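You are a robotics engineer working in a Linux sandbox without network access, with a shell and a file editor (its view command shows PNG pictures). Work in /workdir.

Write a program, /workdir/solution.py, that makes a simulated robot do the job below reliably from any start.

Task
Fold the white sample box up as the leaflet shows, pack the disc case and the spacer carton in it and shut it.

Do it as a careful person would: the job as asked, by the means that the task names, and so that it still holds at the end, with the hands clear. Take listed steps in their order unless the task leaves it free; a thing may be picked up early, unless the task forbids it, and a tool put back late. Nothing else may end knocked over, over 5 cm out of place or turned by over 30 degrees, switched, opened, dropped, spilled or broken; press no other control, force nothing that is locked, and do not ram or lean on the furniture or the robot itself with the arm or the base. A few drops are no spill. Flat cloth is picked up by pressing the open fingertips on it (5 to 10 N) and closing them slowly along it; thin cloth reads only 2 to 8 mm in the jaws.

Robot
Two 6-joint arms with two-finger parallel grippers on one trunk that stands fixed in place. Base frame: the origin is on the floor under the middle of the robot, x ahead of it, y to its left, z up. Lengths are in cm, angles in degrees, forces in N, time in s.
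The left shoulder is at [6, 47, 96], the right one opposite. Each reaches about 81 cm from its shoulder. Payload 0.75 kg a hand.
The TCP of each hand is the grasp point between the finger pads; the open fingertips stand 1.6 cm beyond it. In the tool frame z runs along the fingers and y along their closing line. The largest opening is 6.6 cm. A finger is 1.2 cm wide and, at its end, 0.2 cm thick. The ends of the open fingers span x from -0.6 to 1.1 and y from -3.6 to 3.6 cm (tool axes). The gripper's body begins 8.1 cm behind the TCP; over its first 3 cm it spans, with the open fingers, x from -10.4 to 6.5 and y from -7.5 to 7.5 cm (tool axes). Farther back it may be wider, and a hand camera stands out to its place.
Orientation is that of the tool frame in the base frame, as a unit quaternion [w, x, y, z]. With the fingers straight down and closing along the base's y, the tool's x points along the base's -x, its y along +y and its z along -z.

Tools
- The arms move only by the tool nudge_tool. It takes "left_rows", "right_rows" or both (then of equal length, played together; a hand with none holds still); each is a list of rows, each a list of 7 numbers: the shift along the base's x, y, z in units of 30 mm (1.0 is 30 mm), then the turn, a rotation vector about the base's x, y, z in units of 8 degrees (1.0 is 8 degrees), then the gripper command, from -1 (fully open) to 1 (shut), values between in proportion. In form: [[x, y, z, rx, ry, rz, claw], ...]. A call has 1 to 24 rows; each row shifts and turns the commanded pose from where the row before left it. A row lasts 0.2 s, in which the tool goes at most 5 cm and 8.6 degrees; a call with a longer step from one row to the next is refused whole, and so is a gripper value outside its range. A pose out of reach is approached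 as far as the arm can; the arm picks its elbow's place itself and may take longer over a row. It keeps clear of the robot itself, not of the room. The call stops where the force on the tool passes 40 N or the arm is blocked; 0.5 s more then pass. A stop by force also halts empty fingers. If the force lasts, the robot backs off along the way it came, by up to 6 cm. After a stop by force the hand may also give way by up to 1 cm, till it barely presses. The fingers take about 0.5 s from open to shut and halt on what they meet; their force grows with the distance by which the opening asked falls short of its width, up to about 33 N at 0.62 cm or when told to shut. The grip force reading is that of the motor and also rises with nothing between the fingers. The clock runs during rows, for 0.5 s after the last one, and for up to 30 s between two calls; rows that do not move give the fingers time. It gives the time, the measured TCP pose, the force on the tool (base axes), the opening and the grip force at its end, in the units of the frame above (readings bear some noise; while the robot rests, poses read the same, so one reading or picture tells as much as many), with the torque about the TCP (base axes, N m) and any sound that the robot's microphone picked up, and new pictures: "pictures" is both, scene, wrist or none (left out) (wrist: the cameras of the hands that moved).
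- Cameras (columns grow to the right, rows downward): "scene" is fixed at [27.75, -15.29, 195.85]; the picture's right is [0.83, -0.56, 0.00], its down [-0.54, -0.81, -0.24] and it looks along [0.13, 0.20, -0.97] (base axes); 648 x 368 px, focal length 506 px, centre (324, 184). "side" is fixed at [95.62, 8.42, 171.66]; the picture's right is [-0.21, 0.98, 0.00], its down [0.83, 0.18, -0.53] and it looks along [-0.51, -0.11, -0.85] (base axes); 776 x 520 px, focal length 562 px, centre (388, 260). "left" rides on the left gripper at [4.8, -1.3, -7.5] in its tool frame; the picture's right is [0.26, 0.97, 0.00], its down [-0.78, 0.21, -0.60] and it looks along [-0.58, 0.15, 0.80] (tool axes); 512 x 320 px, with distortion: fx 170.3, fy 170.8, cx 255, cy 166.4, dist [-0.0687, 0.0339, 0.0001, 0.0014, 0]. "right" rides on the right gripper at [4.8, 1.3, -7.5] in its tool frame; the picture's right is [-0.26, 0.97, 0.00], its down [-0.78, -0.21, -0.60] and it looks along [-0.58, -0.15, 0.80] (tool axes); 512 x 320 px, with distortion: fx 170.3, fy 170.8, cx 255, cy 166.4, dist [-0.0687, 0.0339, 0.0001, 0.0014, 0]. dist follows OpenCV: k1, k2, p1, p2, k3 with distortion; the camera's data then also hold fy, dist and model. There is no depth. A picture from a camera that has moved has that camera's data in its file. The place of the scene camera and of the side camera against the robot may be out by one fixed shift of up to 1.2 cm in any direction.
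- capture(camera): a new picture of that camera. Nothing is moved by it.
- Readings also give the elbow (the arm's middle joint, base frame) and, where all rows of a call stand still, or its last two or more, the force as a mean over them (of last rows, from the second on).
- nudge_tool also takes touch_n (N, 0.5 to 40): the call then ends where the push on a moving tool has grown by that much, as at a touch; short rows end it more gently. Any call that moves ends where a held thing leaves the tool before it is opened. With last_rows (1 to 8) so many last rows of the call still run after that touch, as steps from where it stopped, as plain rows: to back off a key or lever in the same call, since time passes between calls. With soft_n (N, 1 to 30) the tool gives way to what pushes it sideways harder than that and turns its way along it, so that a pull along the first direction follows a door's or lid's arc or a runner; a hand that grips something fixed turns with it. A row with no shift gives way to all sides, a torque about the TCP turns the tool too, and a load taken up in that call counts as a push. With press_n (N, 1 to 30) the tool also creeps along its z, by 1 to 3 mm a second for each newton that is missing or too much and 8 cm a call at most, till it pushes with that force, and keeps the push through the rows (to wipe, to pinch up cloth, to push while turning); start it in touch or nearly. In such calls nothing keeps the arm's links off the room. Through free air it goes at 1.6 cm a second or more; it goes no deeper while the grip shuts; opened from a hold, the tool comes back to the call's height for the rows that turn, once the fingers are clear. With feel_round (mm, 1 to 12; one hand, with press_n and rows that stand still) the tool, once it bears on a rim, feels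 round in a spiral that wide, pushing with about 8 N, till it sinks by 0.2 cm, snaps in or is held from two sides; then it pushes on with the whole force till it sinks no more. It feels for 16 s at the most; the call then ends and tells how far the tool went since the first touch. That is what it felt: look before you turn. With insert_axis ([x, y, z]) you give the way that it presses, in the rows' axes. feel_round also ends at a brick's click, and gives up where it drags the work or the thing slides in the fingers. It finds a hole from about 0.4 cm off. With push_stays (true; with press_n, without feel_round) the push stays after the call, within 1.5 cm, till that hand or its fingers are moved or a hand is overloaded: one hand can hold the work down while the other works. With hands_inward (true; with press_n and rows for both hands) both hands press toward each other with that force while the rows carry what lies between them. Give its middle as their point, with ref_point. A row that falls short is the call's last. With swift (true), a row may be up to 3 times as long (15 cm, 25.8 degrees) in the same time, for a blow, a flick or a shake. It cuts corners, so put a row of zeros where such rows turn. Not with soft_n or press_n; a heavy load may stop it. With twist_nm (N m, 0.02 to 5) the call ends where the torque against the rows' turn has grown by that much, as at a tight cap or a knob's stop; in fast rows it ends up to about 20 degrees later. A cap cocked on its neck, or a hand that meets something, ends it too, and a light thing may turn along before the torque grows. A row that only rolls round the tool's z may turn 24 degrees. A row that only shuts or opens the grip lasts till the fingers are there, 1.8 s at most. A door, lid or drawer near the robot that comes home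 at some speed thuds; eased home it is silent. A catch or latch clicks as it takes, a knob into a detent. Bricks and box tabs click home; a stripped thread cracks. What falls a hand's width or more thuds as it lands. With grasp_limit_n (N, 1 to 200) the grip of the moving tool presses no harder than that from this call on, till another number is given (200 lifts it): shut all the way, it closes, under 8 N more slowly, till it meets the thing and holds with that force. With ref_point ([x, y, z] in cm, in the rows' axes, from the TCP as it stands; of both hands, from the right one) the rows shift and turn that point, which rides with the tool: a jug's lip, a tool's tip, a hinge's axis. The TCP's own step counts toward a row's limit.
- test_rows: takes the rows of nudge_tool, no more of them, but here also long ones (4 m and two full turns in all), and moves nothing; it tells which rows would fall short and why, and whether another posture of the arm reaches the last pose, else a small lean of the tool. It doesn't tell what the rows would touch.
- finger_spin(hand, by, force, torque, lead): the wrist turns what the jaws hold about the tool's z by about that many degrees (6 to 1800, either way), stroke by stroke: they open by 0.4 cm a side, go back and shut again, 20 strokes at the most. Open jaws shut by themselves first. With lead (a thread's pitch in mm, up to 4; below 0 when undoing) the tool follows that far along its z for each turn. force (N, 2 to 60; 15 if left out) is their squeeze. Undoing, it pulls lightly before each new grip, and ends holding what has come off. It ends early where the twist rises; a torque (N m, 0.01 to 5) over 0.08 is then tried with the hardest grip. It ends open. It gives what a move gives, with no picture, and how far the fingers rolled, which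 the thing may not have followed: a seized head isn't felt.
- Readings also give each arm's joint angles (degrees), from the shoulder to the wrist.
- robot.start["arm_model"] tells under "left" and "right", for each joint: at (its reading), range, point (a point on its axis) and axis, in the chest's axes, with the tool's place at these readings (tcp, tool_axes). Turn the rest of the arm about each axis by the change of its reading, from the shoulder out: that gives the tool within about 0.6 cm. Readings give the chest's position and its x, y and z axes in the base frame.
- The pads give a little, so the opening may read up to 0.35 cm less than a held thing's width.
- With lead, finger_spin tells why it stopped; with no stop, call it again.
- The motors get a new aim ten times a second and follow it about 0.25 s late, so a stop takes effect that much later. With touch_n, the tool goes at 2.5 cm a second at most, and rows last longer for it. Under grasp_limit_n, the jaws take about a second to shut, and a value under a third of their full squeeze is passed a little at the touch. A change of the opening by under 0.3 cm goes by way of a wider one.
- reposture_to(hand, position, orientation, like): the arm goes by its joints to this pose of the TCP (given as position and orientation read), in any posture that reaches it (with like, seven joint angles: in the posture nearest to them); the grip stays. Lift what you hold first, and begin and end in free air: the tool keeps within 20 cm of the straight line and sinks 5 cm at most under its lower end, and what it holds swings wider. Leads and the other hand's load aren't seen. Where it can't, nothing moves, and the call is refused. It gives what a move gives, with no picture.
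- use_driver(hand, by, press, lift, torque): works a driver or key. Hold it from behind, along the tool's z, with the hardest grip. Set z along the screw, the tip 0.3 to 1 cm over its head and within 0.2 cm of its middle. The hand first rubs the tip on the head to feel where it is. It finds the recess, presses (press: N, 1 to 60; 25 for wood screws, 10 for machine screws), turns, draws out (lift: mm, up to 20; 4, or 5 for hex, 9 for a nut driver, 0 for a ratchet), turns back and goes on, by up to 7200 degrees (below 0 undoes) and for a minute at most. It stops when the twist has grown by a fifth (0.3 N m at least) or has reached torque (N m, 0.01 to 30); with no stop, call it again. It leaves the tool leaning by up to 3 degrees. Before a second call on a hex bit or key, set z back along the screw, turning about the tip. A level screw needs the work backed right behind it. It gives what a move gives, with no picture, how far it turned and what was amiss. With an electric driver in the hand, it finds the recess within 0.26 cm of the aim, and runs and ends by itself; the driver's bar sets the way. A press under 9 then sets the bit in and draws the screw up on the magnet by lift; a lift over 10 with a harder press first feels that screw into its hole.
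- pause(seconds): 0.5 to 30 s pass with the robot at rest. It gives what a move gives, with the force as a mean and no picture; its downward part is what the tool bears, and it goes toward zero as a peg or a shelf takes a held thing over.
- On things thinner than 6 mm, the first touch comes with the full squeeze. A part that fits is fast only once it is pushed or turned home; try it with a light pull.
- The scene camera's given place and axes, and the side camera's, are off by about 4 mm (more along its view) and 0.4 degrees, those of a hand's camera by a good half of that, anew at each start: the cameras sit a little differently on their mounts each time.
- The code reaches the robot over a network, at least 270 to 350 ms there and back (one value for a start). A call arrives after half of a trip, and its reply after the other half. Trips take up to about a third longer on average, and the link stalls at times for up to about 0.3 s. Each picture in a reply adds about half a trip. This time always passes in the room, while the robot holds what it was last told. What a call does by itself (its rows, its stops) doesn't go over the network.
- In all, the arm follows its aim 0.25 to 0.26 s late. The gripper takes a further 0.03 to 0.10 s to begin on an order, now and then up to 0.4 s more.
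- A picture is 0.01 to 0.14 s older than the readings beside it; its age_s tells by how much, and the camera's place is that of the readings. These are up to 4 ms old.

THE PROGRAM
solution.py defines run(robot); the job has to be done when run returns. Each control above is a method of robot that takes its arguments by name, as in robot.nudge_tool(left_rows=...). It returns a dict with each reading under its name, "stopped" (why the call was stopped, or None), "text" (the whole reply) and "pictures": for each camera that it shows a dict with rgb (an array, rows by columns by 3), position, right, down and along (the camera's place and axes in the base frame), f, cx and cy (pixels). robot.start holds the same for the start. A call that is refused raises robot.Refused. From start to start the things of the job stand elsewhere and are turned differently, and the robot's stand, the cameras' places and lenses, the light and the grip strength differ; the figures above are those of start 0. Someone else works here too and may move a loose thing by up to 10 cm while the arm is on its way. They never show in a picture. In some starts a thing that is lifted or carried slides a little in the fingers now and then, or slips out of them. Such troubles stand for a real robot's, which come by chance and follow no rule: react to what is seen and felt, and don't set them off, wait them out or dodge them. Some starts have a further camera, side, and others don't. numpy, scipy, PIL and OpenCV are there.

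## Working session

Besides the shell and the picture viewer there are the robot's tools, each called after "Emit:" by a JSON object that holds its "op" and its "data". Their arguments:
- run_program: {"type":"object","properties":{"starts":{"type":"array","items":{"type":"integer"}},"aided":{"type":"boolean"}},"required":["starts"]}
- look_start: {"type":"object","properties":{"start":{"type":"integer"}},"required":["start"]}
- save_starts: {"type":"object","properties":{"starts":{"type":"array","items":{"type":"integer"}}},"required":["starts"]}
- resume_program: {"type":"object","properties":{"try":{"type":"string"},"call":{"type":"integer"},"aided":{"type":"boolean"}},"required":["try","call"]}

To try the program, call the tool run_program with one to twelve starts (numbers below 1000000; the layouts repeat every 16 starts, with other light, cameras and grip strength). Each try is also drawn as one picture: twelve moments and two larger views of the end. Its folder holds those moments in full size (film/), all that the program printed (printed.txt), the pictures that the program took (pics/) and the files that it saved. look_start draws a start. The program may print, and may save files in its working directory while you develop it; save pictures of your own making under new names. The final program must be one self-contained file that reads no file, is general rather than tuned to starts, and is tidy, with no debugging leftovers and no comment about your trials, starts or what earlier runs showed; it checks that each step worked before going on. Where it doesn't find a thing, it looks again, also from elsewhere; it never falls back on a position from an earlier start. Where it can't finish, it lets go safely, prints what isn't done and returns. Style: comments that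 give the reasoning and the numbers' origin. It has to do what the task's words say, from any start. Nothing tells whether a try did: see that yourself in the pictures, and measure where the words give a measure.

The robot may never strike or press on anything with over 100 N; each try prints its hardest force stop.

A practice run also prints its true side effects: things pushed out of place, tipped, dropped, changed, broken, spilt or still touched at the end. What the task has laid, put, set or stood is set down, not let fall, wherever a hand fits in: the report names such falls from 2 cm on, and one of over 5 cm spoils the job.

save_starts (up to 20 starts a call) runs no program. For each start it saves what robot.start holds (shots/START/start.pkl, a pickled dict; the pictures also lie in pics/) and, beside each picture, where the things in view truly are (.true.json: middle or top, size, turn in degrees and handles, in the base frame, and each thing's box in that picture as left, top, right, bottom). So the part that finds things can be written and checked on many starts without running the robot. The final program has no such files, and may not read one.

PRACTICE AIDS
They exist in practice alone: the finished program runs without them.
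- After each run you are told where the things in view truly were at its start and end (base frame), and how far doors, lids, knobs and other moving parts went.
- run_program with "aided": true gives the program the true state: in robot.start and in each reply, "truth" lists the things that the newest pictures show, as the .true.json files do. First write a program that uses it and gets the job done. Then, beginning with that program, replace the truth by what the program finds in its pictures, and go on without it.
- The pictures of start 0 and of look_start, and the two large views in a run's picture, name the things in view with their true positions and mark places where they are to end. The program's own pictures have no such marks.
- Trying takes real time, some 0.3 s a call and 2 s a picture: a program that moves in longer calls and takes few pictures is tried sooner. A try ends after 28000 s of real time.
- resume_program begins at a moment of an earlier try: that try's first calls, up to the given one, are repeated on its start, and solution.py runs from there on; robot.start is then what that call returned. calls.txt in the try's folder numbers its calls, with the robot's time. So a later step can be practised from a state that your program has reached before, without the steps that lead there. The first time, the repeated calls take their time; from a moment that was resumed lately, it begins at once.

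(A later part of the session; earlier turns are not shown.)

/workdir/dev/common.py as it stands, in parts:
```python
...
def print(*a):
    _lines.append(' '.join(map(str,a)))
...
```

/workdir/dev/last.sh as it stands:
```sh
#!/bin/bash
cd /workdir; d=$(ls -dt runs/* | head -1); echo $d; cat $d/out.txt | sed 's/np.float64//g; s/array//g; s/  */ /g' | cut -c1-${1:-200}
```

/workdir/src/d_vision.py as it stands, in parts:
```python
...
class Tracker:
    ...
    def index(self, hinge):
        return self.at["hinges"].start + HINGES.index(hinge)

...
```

Emit:
{"op": "run_program", "data": {"starts": [112,113,114,115,117,120,124,126], "aided": true}}

```text
start 112: the program ran to its end; ended at 394 s after 166 calls; force stops 0; side effects: none; picture: runs/060_start112/film.png
truly, at the start (base frame, cm): white sample box middle [33.7, 9.0, 74.1], turned 36.0 degrees; disc case middle [61.1, -11.1, 75.1], turned -116.0 degrees; white sample box inside top [33.6, 9.1, 74.3], turned 36.0 degrees; spacer carton middle [65.5, 12.3, 75.1], turned -20.0 degrees; white sample box left front ear middle [31.2, -7.4, 74.1], turned to -0.0 degrees (shut 90.0, open 0.0); white sample box wall top middle [42.3, -2.8, 74.1], turned to -0.0 degrees (shut 90.0, open 0.0); white sample box inner wall middle [44.0, -5.1, 74.1], turned to -0.0 degrees (shut 90.0, open 0.0); white sample box front wall middle [40.6, -0.5, 74.1], turned to -0.0 degrees (shut 90.0, open 0.0); white sample box left side middle [24.2, 2.0, 74.1], turned to 0.0 degrees (shut 90.0, open 0.0); white sample box right back ear middle [36.2, 25.3, 74.1], turned to 0.0 degrees (shut 90.0, open 0.0); white sample box back wall middle [26.7, 18.4, 74.1], turned to -0.0 degrees (shut 90.0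, open 0.0); white sample box right side middle [43.1, 15.9, 74.1], turned to 0.0 degrees (shut 90.0, open 0.0); white sample box right lid wing middle [28.5, 34.0, 74.1], turned to 0.0 degrees (shut 90.0, open 0.0); white sample box right front ear middle [50.1, 6.4, 74.1], turned to -0.0 degrees (shut 90.0, open 0.0); white sample box lid middle [20.1, 27.5, 74.1], turned to 0.0 degrees (shut 90.0, open 0.0); leaflet middle [51.7, 46.5, 87.3], turned -38.0 degrees
truly, at the end (base frame, cm): white sample box middle [30.7, 7.0, 74.1], turned 34.0 degrees; disc case middle [66.9, -19.3, 75.1], turned -180.0 degrees; white sample box inside top [30.6, 7.2, 74.3], turned 34.0 degrees; spacer carton middle [65.5, 12.3, 75.1], turned -20.0 degrees; white sample box right front ear middle [45.9, 3.2, 76.3], turned to 0.0 degrees (shut 90.0, open 0.0); white sample box right side middle [39.3, 12.9, 76.3], turned to 58.4 degrees (shut 90.0, open 0.0); white sample box front wall middle [37.3, -2.7, 74.2], turned to 0.1 degrees (shut 90.0, open 0.0); white sample box wall top middle [38.9, -5.1, 74.2], turned to -0.0 degrees (shut 90.0, open 0.0); white sample box inner wall middle [40.5, -7.4, 74.2], turned to -0.0 degrees (shut 90.0, open 0.0); white sample box right back ear middle [32.8, 22.6, 76.3], turned to 0.1 degrees (shut 90.0, open 0.0); white sample box back wall middle [24.1, 16.7, 74.1], turned to -0.0 degrees (shut 90.0, open 0.0); white sample box left front ear middle [27.6, -9.3, 74.2], turned to -0.0 degrees (shut 90.0, open 0.0); white sample box left side middle [21.0, 0.4, 74.2], turned to 0.0 degrees (shut 90.0, open 0.0); white sample box right lid wing middle [26.4, 32.3, 74.2], turned to 0.1 degrees (shut 90.0, open 0.0); white sample box left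 back ear middle [14.4, 10.1, 74.2], turned to 0.1 degrees (shut 90.0, open 0.0); white sample box lid middle [17.8, 26.0, 74.1], turned to 0.0 degrees (shut 90.0, open 0.0)
truly, parts that move: white sample box left front ear turns from 90 (shut) to 0 (open) degrees: -0 at the start, -0 to -0 on the way, -0 at the end; white sample box wall top turns from 90 (shut) to 0 (open) degrees: -0 at the start, -0 to -0 on the way, -0 at the end; white sample box inner wall turns from 90 (shut) to 0 (open) degrees: -0 at the start, -0 to -0 on the way, -0 at the end; white sample box front wall turns from 90 (shut) to 0 (open) degrees: -0 at the start, -0 to 0.2 on the way, 0.1 at the end; white sample box left side turns from 90 (shut) to 0 (open) degrees: 0 at the start, 0 to 0.1 on the way, 0 at the end; white sample box right back ear turns from 90 (shut) to 0 (open) degrees: 0 at the start, 0 to 0.1 on the way, 0.1 at the end; white sample box back wall turns from 90 (shut) to 0 (open) degrees: -0 at the start, -0 to 0.1 on the way, -0 at the end; white sample box right side turns from 90 (shut) to 0 (open) degrees: 0 at the start, 0 to 109.8 on the way, 58.4 at the end

FAILED #166 the box cannot be brought to where a hand reaches the right side

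start 113: the program ran to its end; ended at 530 s after 237 calls; force stops 2, the hardest at 42 N; side effects: none; picture: runs/060_start113/film.png
truly, at the start (base frame, cm): white sample box middle [37.0, 10.0, 74.1], turned 51.0 degrees; disc case middle [58.3, -10.4, 75.1], turned 51.0 degrees; white sample box inside top [36.9, 10.1, 74.3], turned 51.0 degrees; spacer carton middle [68.9, -15.9, 75.1], turned 115.0 degrees; white sample box back wall middle [27.9, 17.4, 74.1], turned to -0.0 degrees (shut 90.0, open 0.0); white sample box left side middle [29.7, 0.9, 74.1], turned to 0.0 degrees (shut 90.0, open 0.0); white sample box right side middle [44.3, 19.2, 74.1], turned to 0.0 degrees (shut 90.0, open 0.0); white sample box left back ear middle [20.6, 8.2, 74.1], turned to 0.0 degrees (shut 90.0, open 0.0); white sample box right back ear middle [35.2, 26.5, 74.1], turned to 0.0 degrees (shut 90.0, open 0.0); white sample box front wall middle [46.1, 2.7, 74.1], turned to -0.0 degrees (shut 90.0, open 0.0); white sample box lid middle [19.1, 24.4, 74.1], turned to 0.0 degrees (shut 90.0, open 0.0); white sample box wall top middle [48.4, 0.9, 74.1], turned to -0.0 degrees (shut 90.0, open 0.0); white sample box left front ear middle [38.8, -6.4, 74.1], turned to -0.0 degrees (shut 90.0, open 0.0); white sample box right front ear middle [53.5, 11.8, 74.1], turned to -0.0 degrees (shut 90.0, open 0.0); white sample box left lid wing middle [12.2, 16.3, 74.1], turned to 0.0 degrees (shut 90.0, open 0.0); white sample box right lid wing middle [25.6, 32.9, 74.1], turned to 0.0 degrees (shut 90.0, open 0.0)
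truly, at the end (base frame, cm): white sample box middle [38.4, 13.1, 74.1], turned 50.0 degrees; disc case middle [61.2, -31.7, 75.1], turned 0.0 degrees; white sample box inside top [38.3, 13.3, 74.3], turned 50.0 degrees; spacer carton middle [68.9, -15.9, 75.1], turned 115.0 degrees; white sample box left side middle [31.2, 4.5, 75.6], turned to 34.7 degrees (shut 90.0, open 0.0); white sample box left back ear middle [22.2, 12.0, 75.6], turned to 0.0 degrees (shut 90.0, open 0.0); white sample box left front ear middle [40.2, -3.0, 75.6], turned to 0.0 degrees (shut 90.0, open 0.0); white sample box front wall middle [47.4, 5.7, 74.2], turned to 0.2 degrees (shut 90.0, open 0.0); white sample box back wall middle [29.4, 20.6, 74.2], turned to 0.0 degrees (shut 90.0, open 0.0); white sample box wall top middle [49.6, 3.8, 74.2], turned to 0.0 degrees (shut 90.0, open 0.0); white sample box inner wall middle [51.8, 2.0, 74.2], turned to 0.0 degrees (shut 90.0, open 0.0); white sample box left lid wing middle [13.7, 19.8, 74.2], turned to 0.1 degrees (shut 90.0, open 0.0); white sample box right side middle [45.9, 22.2, 74.2], turned to 0.1 degrees (shut 90.0, open 0.0); white sample box lid middle [20.7, 27.8, 74.2], turned to -0.0 degrees (shut 90.0, open 0.0); white sample box right back ear middle [36.9, 29.6, 74.2], turned to 0.2 degrees (shut 90.0, open 0.0); white sample box right front ear middle [54.9, 14.6, 74.2], turned to 0.2 degrees (shut 90.0, open 0.0)
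truly, parts that move: white sample box back wall turns from 90 (shut) to 0 (open) degrees: -0 at the start, -0 to 0.1 on the way, 0 at the end; white sample box left side turns from 90 (shut) to 0 (open) degrees: 0 at the start, 0 to 65.4 on the way, 34.7 at the end; white sample box right side turns from 90 (shut) to 0 (open) degrees: 0 at the start, 0 to 0.1 on the way, 0.1 at the end; white sample box left back ear turns from 90 (shut) to 0 (open) degrees: 0 at the start, 0 to 0.1 on the way, 0 at the end; white sample box right back ear turns from 90 (shut) to 0 (open) degrees: 0 at the start, 0 to 0.2 on the way, 0.2 at the end; white sample box front wall turns from 90 (shut) to 0 (open) degrees: -0 at the start, -0 to 0.6 on the way, 0.2 at the end; white sample box lid turns from 90 (shut) to 0 (open) degrees: 0 at the start, -0.1 to 0 on the way, -0 at the end; white sample box wall top turns from 90 (shut) to 0 (open) degrees: -0 at the start, -0 to -0 on the way, 0 at the end

FAILED #237 the left side would not stay folded

start 114: the program ran to its end; ended at 1438 s after 671 calls; force stops 0; side effects: flatbox front is still touched; flatbox inner is still touched; picture: runs/060_start114/film.png
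truly, at the start (base frame, cm): white sample box middle [38.5, 22.9, 74.1], turned 52.0 degrees; disc case middle [60.9, -16.0, 75.1], turned -143.0 degrees; white sample box inside top [38.4, 23.0, 74.3], turned 52.0 degrees; spacer carton middle [50.0, -6.8, 75.1], turned -16.0 degrees; white sample box right side middle [45.7, 32.1, 74.1], turned to 0.0 degrees (shut 90.0, open 0.0); leaflet middle [61.9, 37.4, 87.3], turned -58.0 degrees; white sample box right back ear middle [36.5, 39.3, 74.1], turned to 0.0 degrees (shut 90.0, open 0.0); white sample box right front ear middle [55.0, 24.9, 74.1], turned to -0.0 degrees (shut 90.0, open 0.0); white sample box back wall middle [29.3, 30.1, 74.1], turned to -0.0 degrees (shut 90.0, open 0.0); white sample box front wall middle [47.7, 15.7, 74.1], turned to -0.0 degrees (shut 90.0, open 0.0); white sample box wall top middle [50.0, 13.9, 74.1], turned to -0.0 degrees (shut 90.0, open 0.0); white sample box left side middle [31.3, 13.7, 74.1], turned to 0.0 degrees (shut 90.0, open 0.0); white sample box inner wall middle [52.2, 12.1, 74.1], turned to -0.0 degrees (shut 90.0, open 0.0); white sample box left back ear middle [22.1, 20.9, 74.1], turned to 0.0 degrees (shut 90.0, open 0.0); white sample box left front ear middle [40.5, 6.5, 74.1], turned to -0.0 degrees (shut 90.0, open 0.0); white sample box right lid wing middle [26.8, 45.7, 74.1], turned to 0.0 degrees (shut 90.0, open 0.0)
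truly, at the end (base frame, cm): white sample box middle [43.8, -3.1, 74.2], turned 14.0 degrees; disc case middle [68.1, -24.1, 75.1], turned -180.0 degrees; white sample box inside top [43.8, -3.0, 74.4], turned 14.0 degrees; spacer carton middle [36.7, 52.0, 75.1], turned -90.0 degrees; white sample box inner wall middle [45.8, -11.5, 77.1], turned to 120.9 degrees (shut 90.0, open 0.0); white sample box wall top middle [45.9, -11.8, 79.4], turned to 58.4 degrees (shut 90.0, open 0.0); white sample box front wall middle [46.0, -12.0, 76.7], turned to 90.5 degrees (shut 90.0, open 0.0); white sample box right front ear middle [51.9, -10.3, 76.7], turned to 90.0 degrees (shut 90.0, open 0.0); white sample box left front ear middle [39.9, -13.2, 76.7], turned to 90.0 degrees (shut 90.0, open 0.0); white sample box left side middle [34.9, -5.3, 76.8], turned to 90.2 degrees (shut 90.0, open 0.0); white sample box right side middle [52.7, -1.0, 76.8], turned to 89.8 degrees (shut 90.0, open 0.0); white sample box right back ear middle [47.8, 7.3, 76.9], turned to 82.5 degrees (shut 90.0, open 0.0); white sample box left back ear middle [35.6, 4.1, 76.9], turned to 85.4 degrees (shut 90.0, open 0.0); white sample box back wall middle [41.1, 8.3, 74.3], turned to -0.9 degrees (shut 90.0, open 0.0); white sample box lid middle [38.4, 19.1, 74.2], turned to -0.1 degrees (shut 90.0, open 0.0); white sample box left lid wing middle [28.0, 17.0, 74.2], turned to 0.1 degrees (shut 90.0, open 0.0)
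truly, parts that move: white sample box right side turns from 90 (shut) to 0 (open) degrees: 0 at the start, 0 to 162.4 on the way, 89.8 at the end; white sample box right back ear turns from 90 (shut) to 0 (open) degrees: 0 at the start, -78.5 to 147.4 on the way, 82.5 at the end; white sample box right front ear turns from 90 (shut) to 0 (open) degrees: -0 at the start, -78.1 to 154.9 on the way, 90 at the end; white sample box back wall turns from 90 (shut) to 0 (open) degrees: -0 at the start, -2.1 to 0.6 on the way, -0.9 at the end; white sample box front wall turns from 90 (shut) to 0 (open) degrees: -0 at the start, -0.3 to 90.6 on the way, 90.5 at the end; white sample box wall top turns from 90 (shut) to 0 (open) degrees: -0 at the start, -0.1 to 58.4 on the way, 58.4 at the end; white sample box left side turns from 90 (shut) to 0 (open) degrees: 0 at the start, 0 to 162.2 on the way, 90.2 at the end; white sample box inner wall turns from 90 (shut) to 0 (open) degrees: -0 at the start, -0.1 to 154.8 on the way, 120.9 at the end
ls 119 rs 127 [41,-1,15] lbe 32 rbe 19 lfe 17 rfe 20 [44,-3,13] inner 149 raise 26 STOP@645 STOP@647 STOP@649 STOP@651 STOP@653
FAILED #655 it found no way there; nothing moved

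start 115: the program ran to its end; ended at 554 s after 238 calls; force stops 0; side effects: none; picture: runs/060_start115/film.png
truly, at the start (base frame, cm): white sample box middle [39.3, 9.7, 74.1], turned 65.0 degrees; disc case middle [58.9, -6.5, 75.1], turned -101.0 degrees; white sample box inside top [39.1, 9.8, 74.3], turned 65.0 degrees; spacer carton middle [66.6, 15.8, 75.1], turned -91.0 degrees; white sample box right back ear middle [33.5, 25.2, 74.1], turned to 0.0 degrees (shut 90.0, open 0.0); white sample box right side middle [44.1, 20.4, 74.1], turned to 0.0 degrees (shut 90.0, open 0.0); white sample box back wall middle [28.6, 14.6, 74.1], turned to -0.0 degrees (shut 90.0, open 0.0); white sample box right lid wing middle [22.6, 29.1, 74.1], turned to 0.0 degrees (shut 90.0, open 0.0); white sample box lid middle [18.4, 19.2, 74.1], turned to 0.0 degrees (shut 90.0, open 0.0); white sample box right front ear middle [54.8, 15.5, 74.1], turned to -0.0 degrees (shut 90.0, open 0.0); leaflet middle [42.1, 51.7, 87.3], turned -33.0 degrees; white sample box left back ear middle [23.8, 3.9, 74.1], turned to 0.0 degrees (shut 90.0, open 0.0); white sample box front wall middle [49.9, 4.8, 74.1], turned to -0.0 degrees (shut 90.0, open 0.0); white sample box left side middle [34.4, -1.0, 74.1], turned to 0.0 degrees (shut 90.0, open 0.0); white sample box left lid wing middle [13.7, 9.7, 74.1], turned to 0.0 degrees (shut 90.0, open 0.0); white sample box wall top middle [52.6, 3.6, 74.1], turned to -0.0 degrees (shut 90.0, open 0.0)
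truly, at the end (base frame, cm): white sample box middle [40.9, 16.7, 74.1], turned 66.0 degrees; disc case middle [67.1, -19.4, 75.1], turned -179.0 degrees; white sample box inside top [40.7, 16.8, 74.3], turned 66.0 degrees; spacer carton middle [66.6, 15.8, 75.1], turned -91.0 degrees; white sample box left side middle [37.2, 8.6, 76.7], turned to 96.0 degrees (shut 90.0, open 0.0); white sample box left front ear middle [46.6, 2.4, 76.9], turned to -40.5 degrees (shut 90.0, open 0.0); white sample box left back ear middle [26.5, 11.4, 76.9], turned to -40.7 degrees (shut 90.0, open 0.0); white sample box front wall middle [51.6, 11.9, 74.2], turned to 0.1 degrees (shut 90.0, open 0.0); white sample box back wall middle [30.2, 21.5, 74.2], turned to 0.0 degrees (shut 90.0, open 0.0); white sample box wall top middle [54.2, 10.8, 74.2], turned to -0.0 degrees (shut 90.0, open 0.0); white sample box right side middle [45.6, 27.4, 74.2], turned to 0.2 degrees (shut 90.0, open 0.0); white sample box inner wall middle [56.8, 9.6, 74.2], turned to -0.0 degrees (shut 90.0, open 0.0); white sample box right front ear middle [56.4, 22.6, 74.2], turned to 0.2 degrees (shut 90.0, open 0.0); white sample box right back ear middle [35.0, 32.1, 74.2], turned to 0.2 degrees (shut 90.0, open 0.0); white sample box lid middle [19.9, 26.0, 74.2], turned to -0.0 degrees (shut 90.0, open 0.0); white sample box left lid wing middle [15.3, 16.4, 74.2], turned to 0.0 degrees (shut 90.0, open 0.0)
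truly, parts that move: white sample box right back ear turns from 90 (shut) to 0 (open) degrees: 0 at the start, 0 to 0.2 on the way, 0.2 at the end; white sample box right side turns from 90 (shut) to 0 (open) degrees: 0 at the start, 0 to 0.2 on the way, 0.2 at the end; white sample box back wall turns from 90 (shut) to 0 (open) degrees: -0 at the start, -0 to 0.1 on the way, 0 at the end; white sample box right lid wing turns from 90 (shut) to 0 (open) degrees: 0 at the start, 0 to 0 on the way, 0 at the end; white sample box lid turns from 90 (shut) to 0 (open) degrees: 0 at the start, -0.1 to 0 on the way, -0 at the end; white sample box right front ear turns from 90 (shut) to 0 (open) degrees: -0 at the start, -0 to 0.3 on the way, 0.2 at the end; white sample box left back ear turns from 90 (shut) to 0 (open) degrees: 0 at the start, -76.1 to 0 on the way, -40.7 at the end; white sample box front wall turns from 90 (shut) to 0 (open) degrees: -0 at the start, -0 to 0.2 on the way, 0.1 at the end

FAILED #238 the left side would not stay folded

start 117: the program ran to its end; ended at 2527 s after 1077 calls; force stops 1, the hardest at 42 N; side effects: none; picture: runs/060_start117/film.png
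truly, at the start (base frame, cm): white sample box middle [38.2, -2.6, 74.1], turned -1.0 degrees; disc case middle [33.4, -30.8, 75.1], turned -81.0 degrees; white sample box inside top [38.2, -2.4, 74.3], turned -1.0 degrees; spacer carton middle [51.9, -30.3, 75.1], turned -156.0 degrees; white sample box back wall middle [38.3, 9.2, 74.1], turned to -0.0 degrees (shut 90.0, open 0.0); white sample box left back ear middle [26.6, 9.2, 74.1], turned to 0.0 degrees (shut 90.0, open 0.0); white sample box left side middle [26.5, -2.4, 74.1], turned to 0.0 degrees (shut 90.0, open 0.0); white sample box right back ear middle [50.0, 9.0, 74.1], turned to 0.0 degrees (shut 90.0, open 0.0); white sample box right side middle [49.9, -2.7, 74.1], turned to 0.0 degrees (shut 90.0, open 0.0); white sample box lid middle [38.4, 20.4, 74.1], turned to 0.0 degrees (shut 90.0, open 0.0); white sample box left lid wing middle [27.7, 20.8, 74.1], turned to 0.0 degrees (shut 90.0, open 0.0); white sample box front wall middle [38.0, -14.3, 74.1], turned to -0.0 degrees (shut 90.0, open 0.0); white sample box left front ear middle [26.3, -14.2, 74.1], turned to -0.0 degrees (shut 90.0, open 0.0); white sample box right lid wing middle [49.1, 20.6, 74.1], turned to 0.0 degrees (shut 90.0, open 0.0); white sample box wall top middle [38.0, -17.2, 74.1], turned to -0.0 degrees (shut 90.0, open 0.0); white sample box inner wall middle [38.0, -20.0, 74.1], turned to -0.0 degrees (shut 90.0, open 0.0)
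truly, at the end (base frame, cm): white sample box middle [41.8, -4.7, 74.1], turned 5.0 degrees; disc case middle [41.1, -0.5, 75.4], turned 3.0 degrees; white sample box inside top [41.8, -4.5, 74.3], turned 5.0 degrees; spacer carton middle [41.8, -7.4, 75.4], turned -175.0 degrees; white sample box lid flap middle [39.3, 23.4, 86.5], turned to 86.3 degrees (shut 90.0, open 0.0); white sample box left lid wing middle [31.3, 15.2, 82.5], turned to 89.9 degrees (shut 90.0, open 0.0); white sample box lid middle [39.9, 16.6, 80.5], turned to -0.7 degrees (shut 90.0, open 0.0); white sample box right lid wing middle [48.5, 16.8, 82.5], turned to 91.8 degrees (shut 90.0, open 0.0); white sample box wall top middle [42.6, -13.5, 79.3], turned to 89.2 degrees (shut 90.0, open 0.0); white sample box front wall middle [42.6, -13.8, 76.7], turned to 89.4 degrees (shut 90.0, open 0.0); white sample box inner wall middle [42.6, -13.1, 76.7], turned to 90.0 degrees (shut 90.0, open 0.0)
truly, parts that move: white sample box back wall turns from 90 (shut) to 0 (open) degrees: -0 at the start, -1.6 to 73.3 on the way, 28.2 at the end; white sample box left back ear turns from 90 (shut) to 0 (open) degrees: 0 at the start, -76.7 to 156 on the way, 88.9 at the end; white sample box left side turns from 90 (shut) to 0 (open) degrees: 0 at the start, 0 to 161.8 on the way, 90.8 at the end; white sample box right back ear turns from 90 (shut) to 0 (open) degrees: 0 at the start, -75.8 to 158.2 on the way, 88.9 at the end; white sample box right side turns from 90 (shut) to 0 (open) degrees: 0 at the start, 0 to 161.6 on the way, 90.8 at the end; white sample box lid turns from 90 (shut) to 0 (open) degrees: 0 at the start, -1.2 to 6.5 on the way, -0.7 at the end; white sample box left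 lid wing turns from 90 (shut) to 0 (open) degrees: 0 at the start, 0 to 159.4 on the way, 89.9 at the end; white sample box front wall turns from 90 (shut) to 0 (open) degrees: -0 at the start, -0.2 to 90.6 on the way, 89.4 at the end
rs 166 [39,5,-11] ls 125 lbe 21 rbe 20 lfe 19 rfe 27 [38,1,9] [38,0,8] [42,-3,3] inner 175 raise 18 front 48 tuck 78 lw 94 rw 86 back 24 dc 26 sc 25 STOP@1046
FAILED #1077 the box is not to be seen

start 120: the program ran to its end; ended at 994 s after 451 calls; force stops 0; side effects: none; picture: runs/060_start120/film.png
truly, at the start (base frame, cm): white sample box middle [49.0, 3.7, 74.1], turned 5.0 degrees; disc case middle [37.5, -34.0, 75.1], turned 33.0 degrees; white sample box inside top [49.0, 3.9, 74.3], turned 5.0 degrees; spacer carton middle [51.9, -29.3, 75.1], turned 118.0 degrees; white sample box left side middle [37.3, 2.7, 74.1], turned to 0.0 degrees (shut 90.0, open 0.0); white sample box left back ear middle [36.4, 14.3, 74.1], turned to 0.0 degrees (shut 90.0, open 0.0); white sample box left front ear middle [38.3, -9.0, 74.1], turned to -0.0 degrees (shut 90.0, open 0.0); white sample box back wall middle [48.0, 15.4, 74.1], turned to -0.0 degrees (shut 90.0, open 0.0); white sample box front wall middle [50.0, -8.0, 74.1], turned to -0.0 degrees (shut 90.0, open 0.0); white sample box wall top middle [50.2, -10.9, 74.1], turned to -0.0 degrees (shut 90.0, open 0.0); white sample box left lid wing middle [36.4, 26.0, 74.1], turned to 0.0 degrees (shut 90.0, open 0.0); white sample box inner wall middle [50.5, -13.7, 74.1], turned to -0.0 degrees (shut 90.0, open 0.0); white sample box right side middle [60.7, 4.7, 74.1], turned to 0.0 degrees (shut 90.0, open 0.0); white sample box lid middle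 [47.1, 26.5, 74.1], turned to 0.0 degrees (shut 90.0, open 0.0); white sample box right back ear middle [59.7, 16.3, 74.1], turned to 0.0 degrees (shut 90.0, open 0.0); white sample box right front ear middle [61.7, -7.0, 74.1], turned to -0.0 degrees (shut 90.0, open 0.0)
truly, at the end (base frame, cm): white sample box middle [39.4, -2.0, 74.1], turned 17.0 degrees; disc case middle [37.5, -34.0, 75.1], turned 33.0 degrees; white sample box inside top [39.3, -1.8, 74.3], turned 17.0 degrees; spacer carton middle [51.9, -29.3, 75.1], turned 118.0 degrees; white sample box right back ear middle [46.4, 11.7, 76.9], turned to -41.7 degrees (shut 90.0, open 0.0); white sample box right side middle [47.9, 0.7, 76.7], turned to 96.3 degrees (shut 90.0, open 0.0); white sample box back wall middle [35.9, 9.2, 74.2], turned to 0.0 degrees (shut 90.0, open 0.0); white sample box left side middle [30.8, -4.7, 76.7], turned to 92.7 degrees (shut 90.0, open 0.0); white sample box left back ear middle [25.9, 5.5, 76.8], turned to -33.6 degrees (shut 90.0, open 0.0); white sample box lid middle [32.5, 19.9, 74.2], turned to -0.0 degrees (shut 90.0, open 0.0); white sample box right front ear middle [53.0, -9.3, 76.9], turned to -41.5 degrees (shut 90.0, open 0.0); white sample box right lid wing middle [42.6, 23.4, 74.2], turned to 0.2 degrees (shut 90.0, open 0.0); white sample box front wall middle [42.9, -13.2, 74.2], turned to 0.0 degrees (shut 90.0, open 0.0); white sample box wall top middle [43.8, -15.9, 74.2], turned to -0.0 degrees (shut 90.0, open 0.0); white sample box left lid wing middle [22.2, 17.0, 74.2], turned to 0.2 degrees (shut 90.0, open 0.0); white sample box left front ear middle [32.6, -15.9, 76.8], turned to -33.4 degrees (shut 90.0, open 0.0)
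truly, parts that move: white sample box left side turns from 90 (shut) to 0 (open) degrees: 0 at the start, 0 to 160.4 on the way, 92.7 at the end; white sample box left back ear turns from 90 (shut) to 0 (open) degrees: 0 at the start, -70.7 to 0 on the way, -33.6 at the end; white sample box left front ear turns from 90 (shut) to 0 (open) degrees: -0 at the start, -70.4 to 0.2 on the way, -33.4 at the end; white sample box back wall turns from 90 (shut) to 0 (open) degrees: -0 at the start, -0.1 to 0.3 on the way, 0 at the end; white sample box front wall turns from 90 (shut) to 0 (open) degrees: -0 at the start, -0 to 0.4 on the way, 0 at the end; white sample box wall top turns from 90 (shut) to 0 (open) degrees: -0 at the start, -0.1 to -0 on the way, -0 at the end; white sample box left lid wing turns from 90 (shut) to 0 (open) degrees: 0 at the start, 0 to 0.3 on the way, 0.2 at the end; white sample box inner wall turns from 90 (shut) to 0 (open) degrees: -0 at the start, -0.1 to -0 on the way, -0.1 at the end
tuck 81 [40,-3,12] ls 94
FAILED #451 the right side would not stay folded

start 124: the program ran to its end; ended at 231 s after 87 calls; force stops 0; side effects: none; picture: runs/060_start124/film.png
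truly, at the start (base frame, cm): white sample box middle [34.5, 3.1, 74.1], turned -12.0 degrees; disc case middle [27.3, -31.9, 75.1], turned -112.0 degrees; white sample box inside top [34.6, 3.3, 74.3], turned -12.0 degrees; spacer carton middle [40.0, -34.6, 75.1], turned 139.0 degrees; white sample box left side middle [23.1, 5.5, 74.1], turned to 0.0 degrees (shut 90.0, open 0.0); white sample box front wall middle [32.2, -8.4, 74.1], turned to -0.0 degrees (shut 90.0, open 0.0); white sample box left front ear middle [20.7, -6.0, 74.1], turned to -0.0 degrees (shut 90.0, open 0.0); white sample box wall top middle [31.6, -11.2, 74.1], turned to -0.0 degrees (shut 90.0, open 0.0); white sample box inner wall middle [31.0, -14.0, 74.1], turned to -0.0 degrees (shut 90.0, open 0.0); white sample box back wall middle [36.9, 14.6, 74.1], turned to -0.0 degrees (shut 90.0, open 0.0); white sample box left back ear middle [25.4, 16.9, 74.1], turned to 0.0 degrees (shut 90.0, open 0.0); white sample box right side middle [46.0, 0.7, 74.1], turned to 0.0 degrees (shut 90.0, open 0.0); white sample box right front ear middle [43.6, -10.8, 74.1], turned to -0.0 degrees (shut 90.0, open 0.0); white sample box right back ear middle [48.4, 12.2, 74.1], turned to 0.0 degrees (shut 90.0, open 0.0); white sample box lid middle [39.2, 25.6, 74.1], turned to 0.0 degrees (shut 90.0, open 0.0); white sample box left lid wing middle [28.8, 28.1, 74.1], turned to 0.0 degrees (shut 90.0, open 0.0)
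truly, at the end (base frame, cm): white sample box middle [32.7, 3.8, 74.1], turned -8.0 degrees; disc case middle [27.3, -31.9, 75.1], turned -112.0 degrees; white sample box inside top [32.7, 3.9, 74.3], turned -8.0 degrees; spacer carton middle [40.0, -34.6, 75.1], turned 139.0 degrees; white sample box right back ear middle [45.5, 13.8, 75.4], turned to 0.1 degrees (shut 90.0, open 0.0); white sample box right side middle [44.0, 2.2, 75.4], turned to 30.3 degrees (shut 90.0, open 0.0); white sample box back wall middle [34.2, 15.4, 74.2], turned to 0.1 degrees (shut 90.0, open 0.0); white sample box right lid wing middle [46.4, 25.4, 74.2], turned to 0.1 degrees (shut 90.0, open 0.0); white sample box right front ear middle [42.4, -9.4, 75.4], turned to -0.0 degrees (shut 90.0, open 0.0); white sample box lid middle [35.7, 26.5, 74.2], turned to -0.1 degrees (shut 90.0, open 0.0); white sample box front wall middle [31.1, -7.9, 74.2], turned to 0.1 degrees (shut 90.0, open 0.0); leaflet middle [70.7, 8.0, 87.3], turned -106.0 degrees; white sample box wall top middle [30.8, -10.7, 74.2], turned to -0.0 degrees (shut 90.0, open 0.0); white sample box left back ear middle [22.6, 16.9, 74.2], turned to 0.1 degrees (shut 90.0, open 0.0); white sample box left side middle [21.1, 5.3, 74.2], turned to 0.0 degrees (shut 90.0, open 0.0); white sample box inner wall middle [30.4, -13.6, 74.2], turned to -0.0 degrees (shut 90.0, open 0.0)
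truly, parts that move: white sample box left side turns from 90 (shut) to 0 (open) degrees: 0 at the start, 0 to 0 on the way, 0 at the end; white sample box front wall turns from 90 (shut) to 0 (open) degrees: -0 at the start, -0 to 0.1 on the way, 0.1 at the end; white sample box left front ear turns from 90 (shut) to 0 (open) degrees: -0 at the start, -0 to -0 on the way, -0 at the end; white sample box wall top turns from 90 (shut) to 0 (open) degrees: -0 at the start, -0 to -0 on the way, -0 at the end; white sample box inner wall turns from 90 (shut) to 0 (open) degrees: -0 at the start, -0 to -0 on the way, -0 at the end; white sample box back wall turns from 90 (shut) to 0 (open) degrees: -0 at the start, -0 to 0.2 on the way, 0.1 at the end; white sample box left back ear turns from 90 (shut) to 0 (open) degrees: 0 at the start, 0 to 0.1 on the way, 0.1 at the end; white sample box right side turns from 90 (shut) to 0 (open) degrees: 0 at the start, 0 to 61.6 on the way, 30.3 at the end

FAILED #87 the box cannot be brought to where a hand reaches the right side

start 126: the program ran to its end; ended at 626 s after 286 calls; force stops 0; side effects: none; picture: runs/060_start126/film.png
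truly, at the start (base frame, cm): white sample box middle [41.3, 2.4, 74.1], turned 34.0 degrees; disc case middle [25.4, -27.9, 75.1], turned -103.0 degrees; white sample box inside top [41.2, 2.6, 74.3], turned 34.0 degrees; spacer carton middle [41.2, -35.6, 75.1], turned -22.0 degrees; white sample box left front ear middle [38.0, -13.8, 74.1], turned to -0.0 degrees (shut 90.0, open 0.0); white sample box inner wall middle [50.9, -12.1, 74.1], turned to -0.0 degrees (shut 90.0, open 0.0); white sample box left back ear middle [25.1, 5.7, 74.1], turned to 0.0 degrees (shut 90.0, open 0.0); white sample box wall top middle [49.4, -9.7, 74.1], turned to -0.0 degrees (shut 90.0, open 0.0); white sample box back wall middle [34.8, 12.2, 74.1], turned to -0.0 degrees (shut 90.0, open 0.0); white sample box left side middle [31.5, -4.1, 74.1], turned to 0.0 degrees (shut 90.0, open 0.0); white sample box front wall middle [47.8, -7.3, 74.1], turned to -0.0 degrees (shut 90.0, open 0.0); white sample box left lid wing middle [19.5, 15.9, 74.1], turned to 0.0 degrees (shut 90.0, open 0.0); white sample box lid middle [28.6, 21.5, 74.1], turned to 0.0 degrees (shut 90.0, open 0.0); white sample box right back ear middle [44.5, 18.6, 74.1], turned to 0.0 degrees (shut 90.0, open 0.0); white sample box right side middle [51.0, 8.9, 74.1], turned to 0.0 degrees (shut 90.0, open 0.0); white sample box right lid wing middle [37.3, 27.7, 74.1], turned to 0.0 degrees (shut 90.0, open 0.0)
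truly, at the end (base frame, cm): white sample box middle [43.8, 4.0, 74.1], turned 33.0 degrees; disc case middle [25.5, -32.0, 75.1], turned -180.0 degrees; white sample box inside top [43.7, 4.1, 74.3], turned 33.0 degrees; spacer carton middle [41.2, -35.6, 75.1], turned -22.0 degrees; white sample box left side middle [35.9, -1.2, 76.7], turned to 82.8 degrees (shut 90.0, open 0.0); white sample box left back ear middle [29.4, 8.5, 76.7], turned to -1.1 degrees (shut 90.0, open 0.0); white sample box back wall middle [37.3, 13.8, 74.1], turned to 0.0 degrees (shut 90.0, open 0.0); white sample box left front ear middle [42.3, -11.1, 76.7], turned to -1.1 degrees (shut 90.0, open 0.0); white sample box front wall middle [50.2, -5.8, 74.2], turned to 0.1 degrees (shut 90.0, open 0.0); white sample box right side middle [53.6, 10.4, 74.2], turned to 0.4 degrees (shut 90.0, open 0.0); white sample box right back ear middle [47.1, 20.2, 74.2], turned to 0.0 degrees (shut 90.0, open 0.0); white sample box left lid wing middle [22.1, 17.6, 74.2], turned to 0.0 degrees (shut 90.0, open 0.0); white sample box lid middle [31.2, 23.2, 74.1], turned to -0.0 degrees (shut 90.0, open 0.0); white sample box wall top middle [51.8, -8.2, 74.2], turned to -0.0 degrees (shut 90.0, open 0.0); white sample box inner wall middle [53.4, -10.6, 74.2], turned to -0.0 degrees (shut 90.0, open 0.0); white sample box right front ear middle [60.0, 0.6, 74.2], turned to 0.5 degrees (shut 90.0, open 0.0)
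truly, parts that move: white sample box left front ear turns from 90 (shut) to 0 (open) degrees: -0 at the start, -8 to 0.2 on the way, -1.1 at the end; white sample box inner wall turns from 90 (shut) to 0 (open) degrees: -0 at the start, -0 to -0 on the way, -0 at the end; white sample box left back ear turns from 90 (shut) to 0 (open) degrees: 0 at the start, -8.2 to 0.2 on the way, -1.1 at the end; white sample box wall top turns from 90 (shut) to 0 (open) degrees: -0 at the start, -0.1 to -0 on the way, -0 at the end; white sample box back wall turns from 90 (shut) to 0 (open) degrees: -0 at the start, -0.1 to 0.2 on the way, 0 at the end; white sample box left side turns from 90 (shut) to 0 (open) degrees: 0 at the start, 0 to 140 on the way, 82.8 at the end; white sample box front wall turns from 90 (shut) to 0 (open) degrees: -0 at the start, -0 to 0.3 on the way, 0.1 at the end; white sample box left lid wing turns from 90 (shut) to 0 (open) degrees: 0 at the start, 0 to 0 on the way, 0 at the end

FAILED #286 the left side would not stay folded
```

```bash
cd /workdir; for s in 113 115 126; do echo "--- $s"; grep "chose\|measured\|====\|STOP\|force" runs/060_start$s/out.txt | sed 's/ box off.*//; s/left front ear[^;]*;//; s/left back ear[^;]*;//; s/ measured left side//' | cut -c1-110 | awk '/chose/{ if($0~/chose/){c=$0; sub(/#[0-9]+ /,"",c); if(c==last) next; last=c}} {print}'; done
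```

```text
--- 113
==== #71 left side
#72 chose ('left', (np.float64(-1.75), 0, -1))
#86 guess -0 seen -0.3+-1.5 true 0.1; fit 1.04 166
   #94 stopped in row 7 (left hand): the force on the tool passed its limit at 42 N (the readings are from aft
#99 guess 10 seen 0.2+-1.5 true 0.1; fit 1.01 165
#113 guess 0 seen -0.7+-1.5 true 0.1; fit 1.04 167
#129 guess -1 seen -0.3+-1.5 true 0.3; fit 1.04 163
#146 guess -0 seen 1.7+-1.5 true 1.9; fit 1.04 162
   #161 stopped in row 6 (left hand): the force on the tool passed its limit at 40 N (the readings are from af
#166 guess 12 seen 16.2+-1.0 true 17.1; fit 1.09 95
#180 guess 31 seen 26.2+-1.1 true 26.3; fit 1.09 151
#191 guess 26 seen 27.6+-1.1 true 27.9; fit 1.09 151
#203 guess 28 seen 29.2+-1.0 true 29.3; fit 1.05 145
#214 guess 29 seen 31.6+-1.0 true 31.3; fit 1.05 138
#214 chose ('left', (np.float64(0.0), 0, -1))
#225 guess 32 seen 33.6+-1.0 true 33.5; fit 1.01 153
#237 guess 42 seen 35.0+-0.9 true 34.7; fit 1.01 149
--- 115
==== #71 left side
#73 chose ('left', (np.float64(0.0), 0, -1))
#90 guess -0 seen 1.5+-1.5 true 1.3; fit 1.02 168
#108 guess 22 seen 19.9+-1.2 true 19.8; fit 1.02 149
#123 guess 33 seen 30.9+-1.0 true 30.7; fit 1.01 140
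#135 guess 31 seen 34.0+-1.0 true 33.5; fit 0.98 126
#150 guess 34 seen 35.3+-1.0 true 34.8; fit 1.00 130
#162 guess 35 seen 36.0+-0.9 true 35.3; fit 0.97 123
#173 guess 36 seen 35.8+-1.0 true 35.3; fit 0.99 127
#185 guess 36 seen 36.1+-0.9 true 35.5; fit 0.99 128
#198 guess 36 seen 39.7+-0.9 true 39.3; fit 0.99 126
#214 guess 66 seen 63.4+-0.6 true 63.3; fit 0.98 128
#226 guess 89 seen 86.1+-0.5 true 86.2;   fit 1.04 146
#238 guess 96 seen 96.3+-0.5 true 96.0;   fit 1.01 151
--- 126
==== #62 left side
#63 chose ('left', (np.float64(1.75), 0, -1))
#81 guess 0 seen -0.3+-1.4 true 0.1; fit 1.01 192
#81 chose ('left', (np.float64(3.5), 0, -1))
#100 guess -0 seen -0.4+-1.4 true 0.1; fit 0.99 214
#114 guess -0 seen -0.3+-1.4 true 0.1; fit 0.99 218
#129 guess -0 seen -0.4+-1.4 true 0.3; fit 0.96 210
#146 guess -0 seen -0.3+-1.4 true 0.4; fit 0.98 217
#163 guess -0 seen 0.1+-1.4 true 0.9; fit 0.95 212
#183 guess 21 seen 14.7+-1.0 true 15.4; fit 0.97 187
#200 guess 30 seen 26.5+-1.0 true 27.0; fit 0.96 179
#214 guess 38 seen 31.4+-1.0 true 31.6; fit 0.97 181
   #224 stopped in row 4 (left hand): the held thing left the tool; the commanded pose is now the measured one
   #226 stopped (left hand): the held thing left the tool; the commanded pose is now the measured one
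#231 guess 31 seen 44.8+-0.9 true 44.0; fit 0.97 155
#231 chose ('left', (np.float64(5.25), 0, -1))
#272 guess 66 seen 58.1+-0.5 true 58.9; fit 0.96 185
#286 guess 89 seen 82.7+-0.5 true 82.8;   fit 0.93 190
```

```bash
cd /workdir; show(){ awk -v a=$2 -v b=$3 '{ if (match($0,/#[0-9]+/)) { n=substr($0,RSTART+1,RLENGTH-1)+0; if(n>=a&&n<=b) print } }' runs/$1/out.txt | grep -v "look#\|chose" | sed 's/ box [-0-9. ]*$//; s/  */ /g' | cut -c1-120; }; show 060_start113 72 214; show 060_start115 135 198
```

```text
 #82 shut 6.2 gap 6.07 g5 F [ 0. -4. 22.] miss [0.02 0.11 0.08] 
 #84 tilt 14.5 gap 4.51 g0 F [-0. 0. 21.] miss [ 0.66 0.17 -0.14] 
#86 measured left side guess -0 seen -0.3+-1.5 true 0.1; fit 1.04 166 box off [-0.38 -0.42] -0.0
 #94 stopped in row 7 (left hand): the force on the tool passed its limit at 42 N (the readings are from after the stop)
#99 measured left side guess 10 seen 0.2+-1.5 true 0.1; fit 1.01 165 box off [-0.41 -0.31] 0.0
 #109 shut 6.2 gap 6.03 g6 F [ 2. -1. 22.] miss [ 0.05 -0.03 0.14] 
 #111 tilt 14.9 gap 4.59 g0 F [ 1. -1. 22.] miss [ 0.62 0.06 -0.11] 
#113 measured left side guess 0 seen -0.7+-1.5 true 0.1; fit 1.04 167 box off [-0.42 -0.36] 0.0
 #125 shut 6.2 gap 6.03 g5 F [ 1. -1. 22.] miss [ 0.05 -0.13 0.17] 
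 #127 tilt 14.5 gap 4.51 g0 F [-1. -2. 20.] miss [ 0.73 -0.05 -0.06] 
#129 measured left side guess -1 seen -0.3+-1.5 true 0.3; fit 1.04 163 box off [-0.47 -0.32] 0.1
 #142 shut 6.2 gap 5.92 g6 F [ 0. -0. 22.] miss [0.01 0.04 0.17] 
 #144 tilt 14.5 gap 4.59 g0 F [-1. -2. 24.] miss [ 0.5 0.05 -0.08] LS=2
#146 measured left side guess -0 seen 1.7+-1.5 true 1.9; fit 1.04 162 box off [-0.45 -0.33] 0.2
 #157 shut 6.2 gap 5.96 g5 F [-0. -4. 24.] miss [-0.01 0.01 0.17] LS=2
 #159 tilt 14.5 gap 5.85 g11 F [-2. -1. 24.] miss [-0.05 -0. 0.1 ] LS=20
 #160 tilt 28.0 gap 5.25 g10 F [-6. -6. 20.] miss [-0.34 0.08 0.01] LS=33
 #161 stopped in row 6 (left hand): the force on the tool passed its limit at 40 N (the readings are from after the stop
#166 measured left side guess 12 seen 16.2+-1.0 true 17.1; fit 1.09 95 box off [-0.39 -0.3 ] -0.4
 #174 shut 6.0 gap 5.70 g9 F [-1. -3. 17.] miss [ 0.07 -0.17 0.13] LS=18
 #176 tilt 16.5 gap 5.25 g8 F [-4. -4. 16.] miss [-0.08 -0.06 0.09] LS=36
 #177 tilt 28.0 gap 4.74 g5 F [-4. -4. 17.] miss [-0.24 0.16 -0.07] LS=45
 #178 tilt 40.0 gap 4.59 g5 F [-6. -8. 17.] miss [-0.38 0.2 -0.06] LS=56
#180 measured left side guess 31 seen 26.2+-1.1 true 26.3; fit 1.09 151 box off [-0.53 -0.34] -0.4
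 #186 shut 5.6 gap 5.40 g6 F [ 1. 1. 13.] miss [0.13 0.07 0.13] LS=27
 #188 tilt 16.5 gap 4.88 g6 F [-3. -4. 12.] miss [0.02 0.07 0.09] LS=47
 #189 tilt 28.0 gap 4.33 g3 F [-4. -4. 15.] miss [-0.21 0.22 -0.07] LS=56
#191 measured left side guess 26 seen 27.6+-1.1 true 27.9; fit 1.09 151 box off [-0.54 -0.28] -0.5
 #198 shut 5.6 gap 5.25 g6 F [ 0. -2. 13.] miss [ 0.11 -0.04 0.1 ] LS=29
 #200 tilt 16.5 gap 4.48 g6 F [-3. -5. 12.] miss [-0.13 0.05 0.04] LS=48
 #201 tilt 28.0 gap 4.18 g2 F [-3. -6. 14.] miss [-0.23 0.22 -0.09] LS=58
#203 measured left side guess 28 seen 29.2+-1.0 true 29.3; fit 1.05 145 box off [-0.52 -0.41] -0.6
 #209 shut 5.5 gap 5.14 g6 F [-0. -2. 16.] miss [0.1 0.02 0.14] LS=30
 #211 tilt 16.5 gap 4.59 g5 F [-3. -3. 12.] miss [-0.08 0.02 0.11] LS=50
 #212 tilt 28.0 gap 4.18 g2 F [-3. -6. 15.] miss [-0.24 0.08 -0.03] LS=61
#214 measured left side guess 29 seen 31.6+-1.0 true 31.3; fit 1.05 138 box off [-0.46 -0.36] -0.3
#135 measured left side guess 31 seen 34.0+-1.0 true 33.5; fit 0.98 126 box off [-0.53 -0.43] -0.9
 #146 shut 5.3 gap 4.34 g4 F [-1. -1. 9.] miss [ 0.28 -0.05 0.09] LS=42
 #148 tilt 16.5 gap 3.77 g1 F [-4. -2. 10.] miss [ 0.13 0.06 -0.05] LS=66
#150 measured left side guess 34 seen 35.3+-1.0 true 34.8; fit 1.00 130 box off [-0.5 -0.52] -0.6
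 #158 shut 5.2 gap 4.42 g5 F [ 1. 1. 12.] miss [0.22 0.02 0.07] LS=41
 #160 tilt 16.5 gap 3.74 g1 F [-3. -2. 12.] miss [ 0.15 0.1 -0.05] LS=65
#162 measured left side guess 35 seen 36.0+-0.9 true 35.3; fit 0.97 123 box off [-0.57 -0.51] -0.2
 #169 shut 5.2 gap 4.34 g4 F [-1. -2. 10.] miss [ 0.11 -0.16 0.08] LS=39
 #171 tilt 16.5 gap 3.65 g0 F [-3. -2. 9.] miss [ 0.03 0.05 -0.06] LS=62
#173 measured left side guess 36 seen 35.8+-1.0 true 35.3; fit 0.99 127 box off [-0.47 -0.5 ] -0.8
 #181 shut 5.2 gap 4.42 g4 F [-0. -1. 14.] miss [ 0.24 -0.05 0.05] LS=42
 #183 tilt 16.5 gap 3.74 g1 F [-3. -0. 9.] miss [ 0.08 0.06 -0.1 ] LS=65
#185 measured left side guess 36 seen 36.1+-0.9 true 35.5; fit 0.99 128 box off [-0.52 -0.51] -0.4
 #193 shut 5.2 gap 4.61 g5 F [-0. -1. 17.] miss [0.18 0. 0.05] LS=39
 #195 tilt 16.5 gap 3.91 g5 F [-3. -4. 10.] miss [ 0.21 0.12 -0.06] LS=64
 #196 tilt 28.0 gap 3.72 g0 F [-3. -3. 13.] miss [ 0.2 0.21 -0.22] LS=76
#198 measured left side guess 36 seen 39.7+-0.9 true 39.3; fit 0.99 126 box off [-0.5 -0.45] -1.0
```

```bash
cd /workdir; cat > dev/strokes.py <<'E'
import re,sys,glob
for f in sorted(glob.glob('runs/%s*/out.txt'%sys.argv[1])):
    o=f.split('/')[1][4:]+':'; 
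    for l in open(f):
        if l.startswith('===='): step=l.split(' ',2)[2].strip(); new=True
        if ' chose ' in l and step.split()[-1] in('side','inner','tuck','wing'):
            c=re.sub(r"np\.\w+\(([^)]*)\)|[()']",r'\1',l.split('chose ')[1].strip()).replace(', ',',')
            if new: o+='\n   %-10s %s:'%(step,c[0]+c[c.index(','):]); new=False
        m=re.match(r'#(\d+) measured (left side|right side|inner|tuck|left wing|right wing) guess (\S+) seen (\S+)\+-\S+ true (\S+);',l)
        if m and m[2]==step and not new: o+=' %s'%m[5]+('(%s)'%m[4] if abs(float(m[4])-float(m[5]))>3 else '')
        if 'force on the tool' in l: o+=' F!'
    print(o)
E
python dev/strokes.py 060
```

```text
start112:
   right side l,-5.25,0,1: 3.6 21.3(24.8) 29.2 28.6 37.6 58.4
start113:
   left side  l,-1.75,0,-1: 0.1 F! 0.1 0.1 0.3 1.9 F! 17.1 26.3 27.9 29.3 31.3 33.5 34.7
start114:
   left side  l,0.0,0,-1: 1.3 20.7 32.3 32.6 40.7 63.1 86.8 96.7
   right side l,7.0,0,1: 8.6 25.8 36.1 36.9 36.8 36.9 39.8 61.2 86.7 96.9
   inner      r,0,8,1: 1.0(-10.4) 12.3 22.7 25.8 31.0 34.5 53.6(57.8) 78.1(81.7) 92.7(96.2)
start115:
   left side  l,0.0,0,-1: 1.3 19.8 30.7 33.5 34.8 35.3 35.3 35.5 39.3 63.3 86.2 96.0
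start117:
   right side r,-7.0,0,-1: 4.2 18.9 27.9 28.1 29.7 32.4 38.5 63.7 85.4 96.1
   left side  l,7.0,0,1: F! 0.2 5.3 23.3 35.5 65.2 86.9 96.5
   inner      r,0,15,1: 1.0 13.6 17.6 27.4 29.9 29.9 55.7 81.3 92.7
   tuck       l,0.0,0,1: 4.9 24.3 37.9 67.9 86.0
   left wing  l,24.5,0,1: 0.7 14.6 30.4 44.4 64.6 95.3
   right wing l,26.5,0,1: 17.4 30.5 33.2 55.4 91.9
start120:
   tuck       l,0.0,0,1: 5.2 24.5 36.2 64.6 85.8
   left side  r,-7.0,-15,-1: 21.8(25.9) 32.9 59.5 83.7 93.8
   right side l,7.0,-8,1: 0.1 0.2 0.7 1.0 3.9 22.8 32.9 35.1 37.1 64.8 87.1 96.3
start124:
   right side l,7.0,0,1: 11.0 22.6 30.3
start126:
   left side  l,1.75,0,-1: 0.1 0.1 0.1 0.3 0.4 0.9 15.4 27.0 31.6 44.0 58.9 82.8
```

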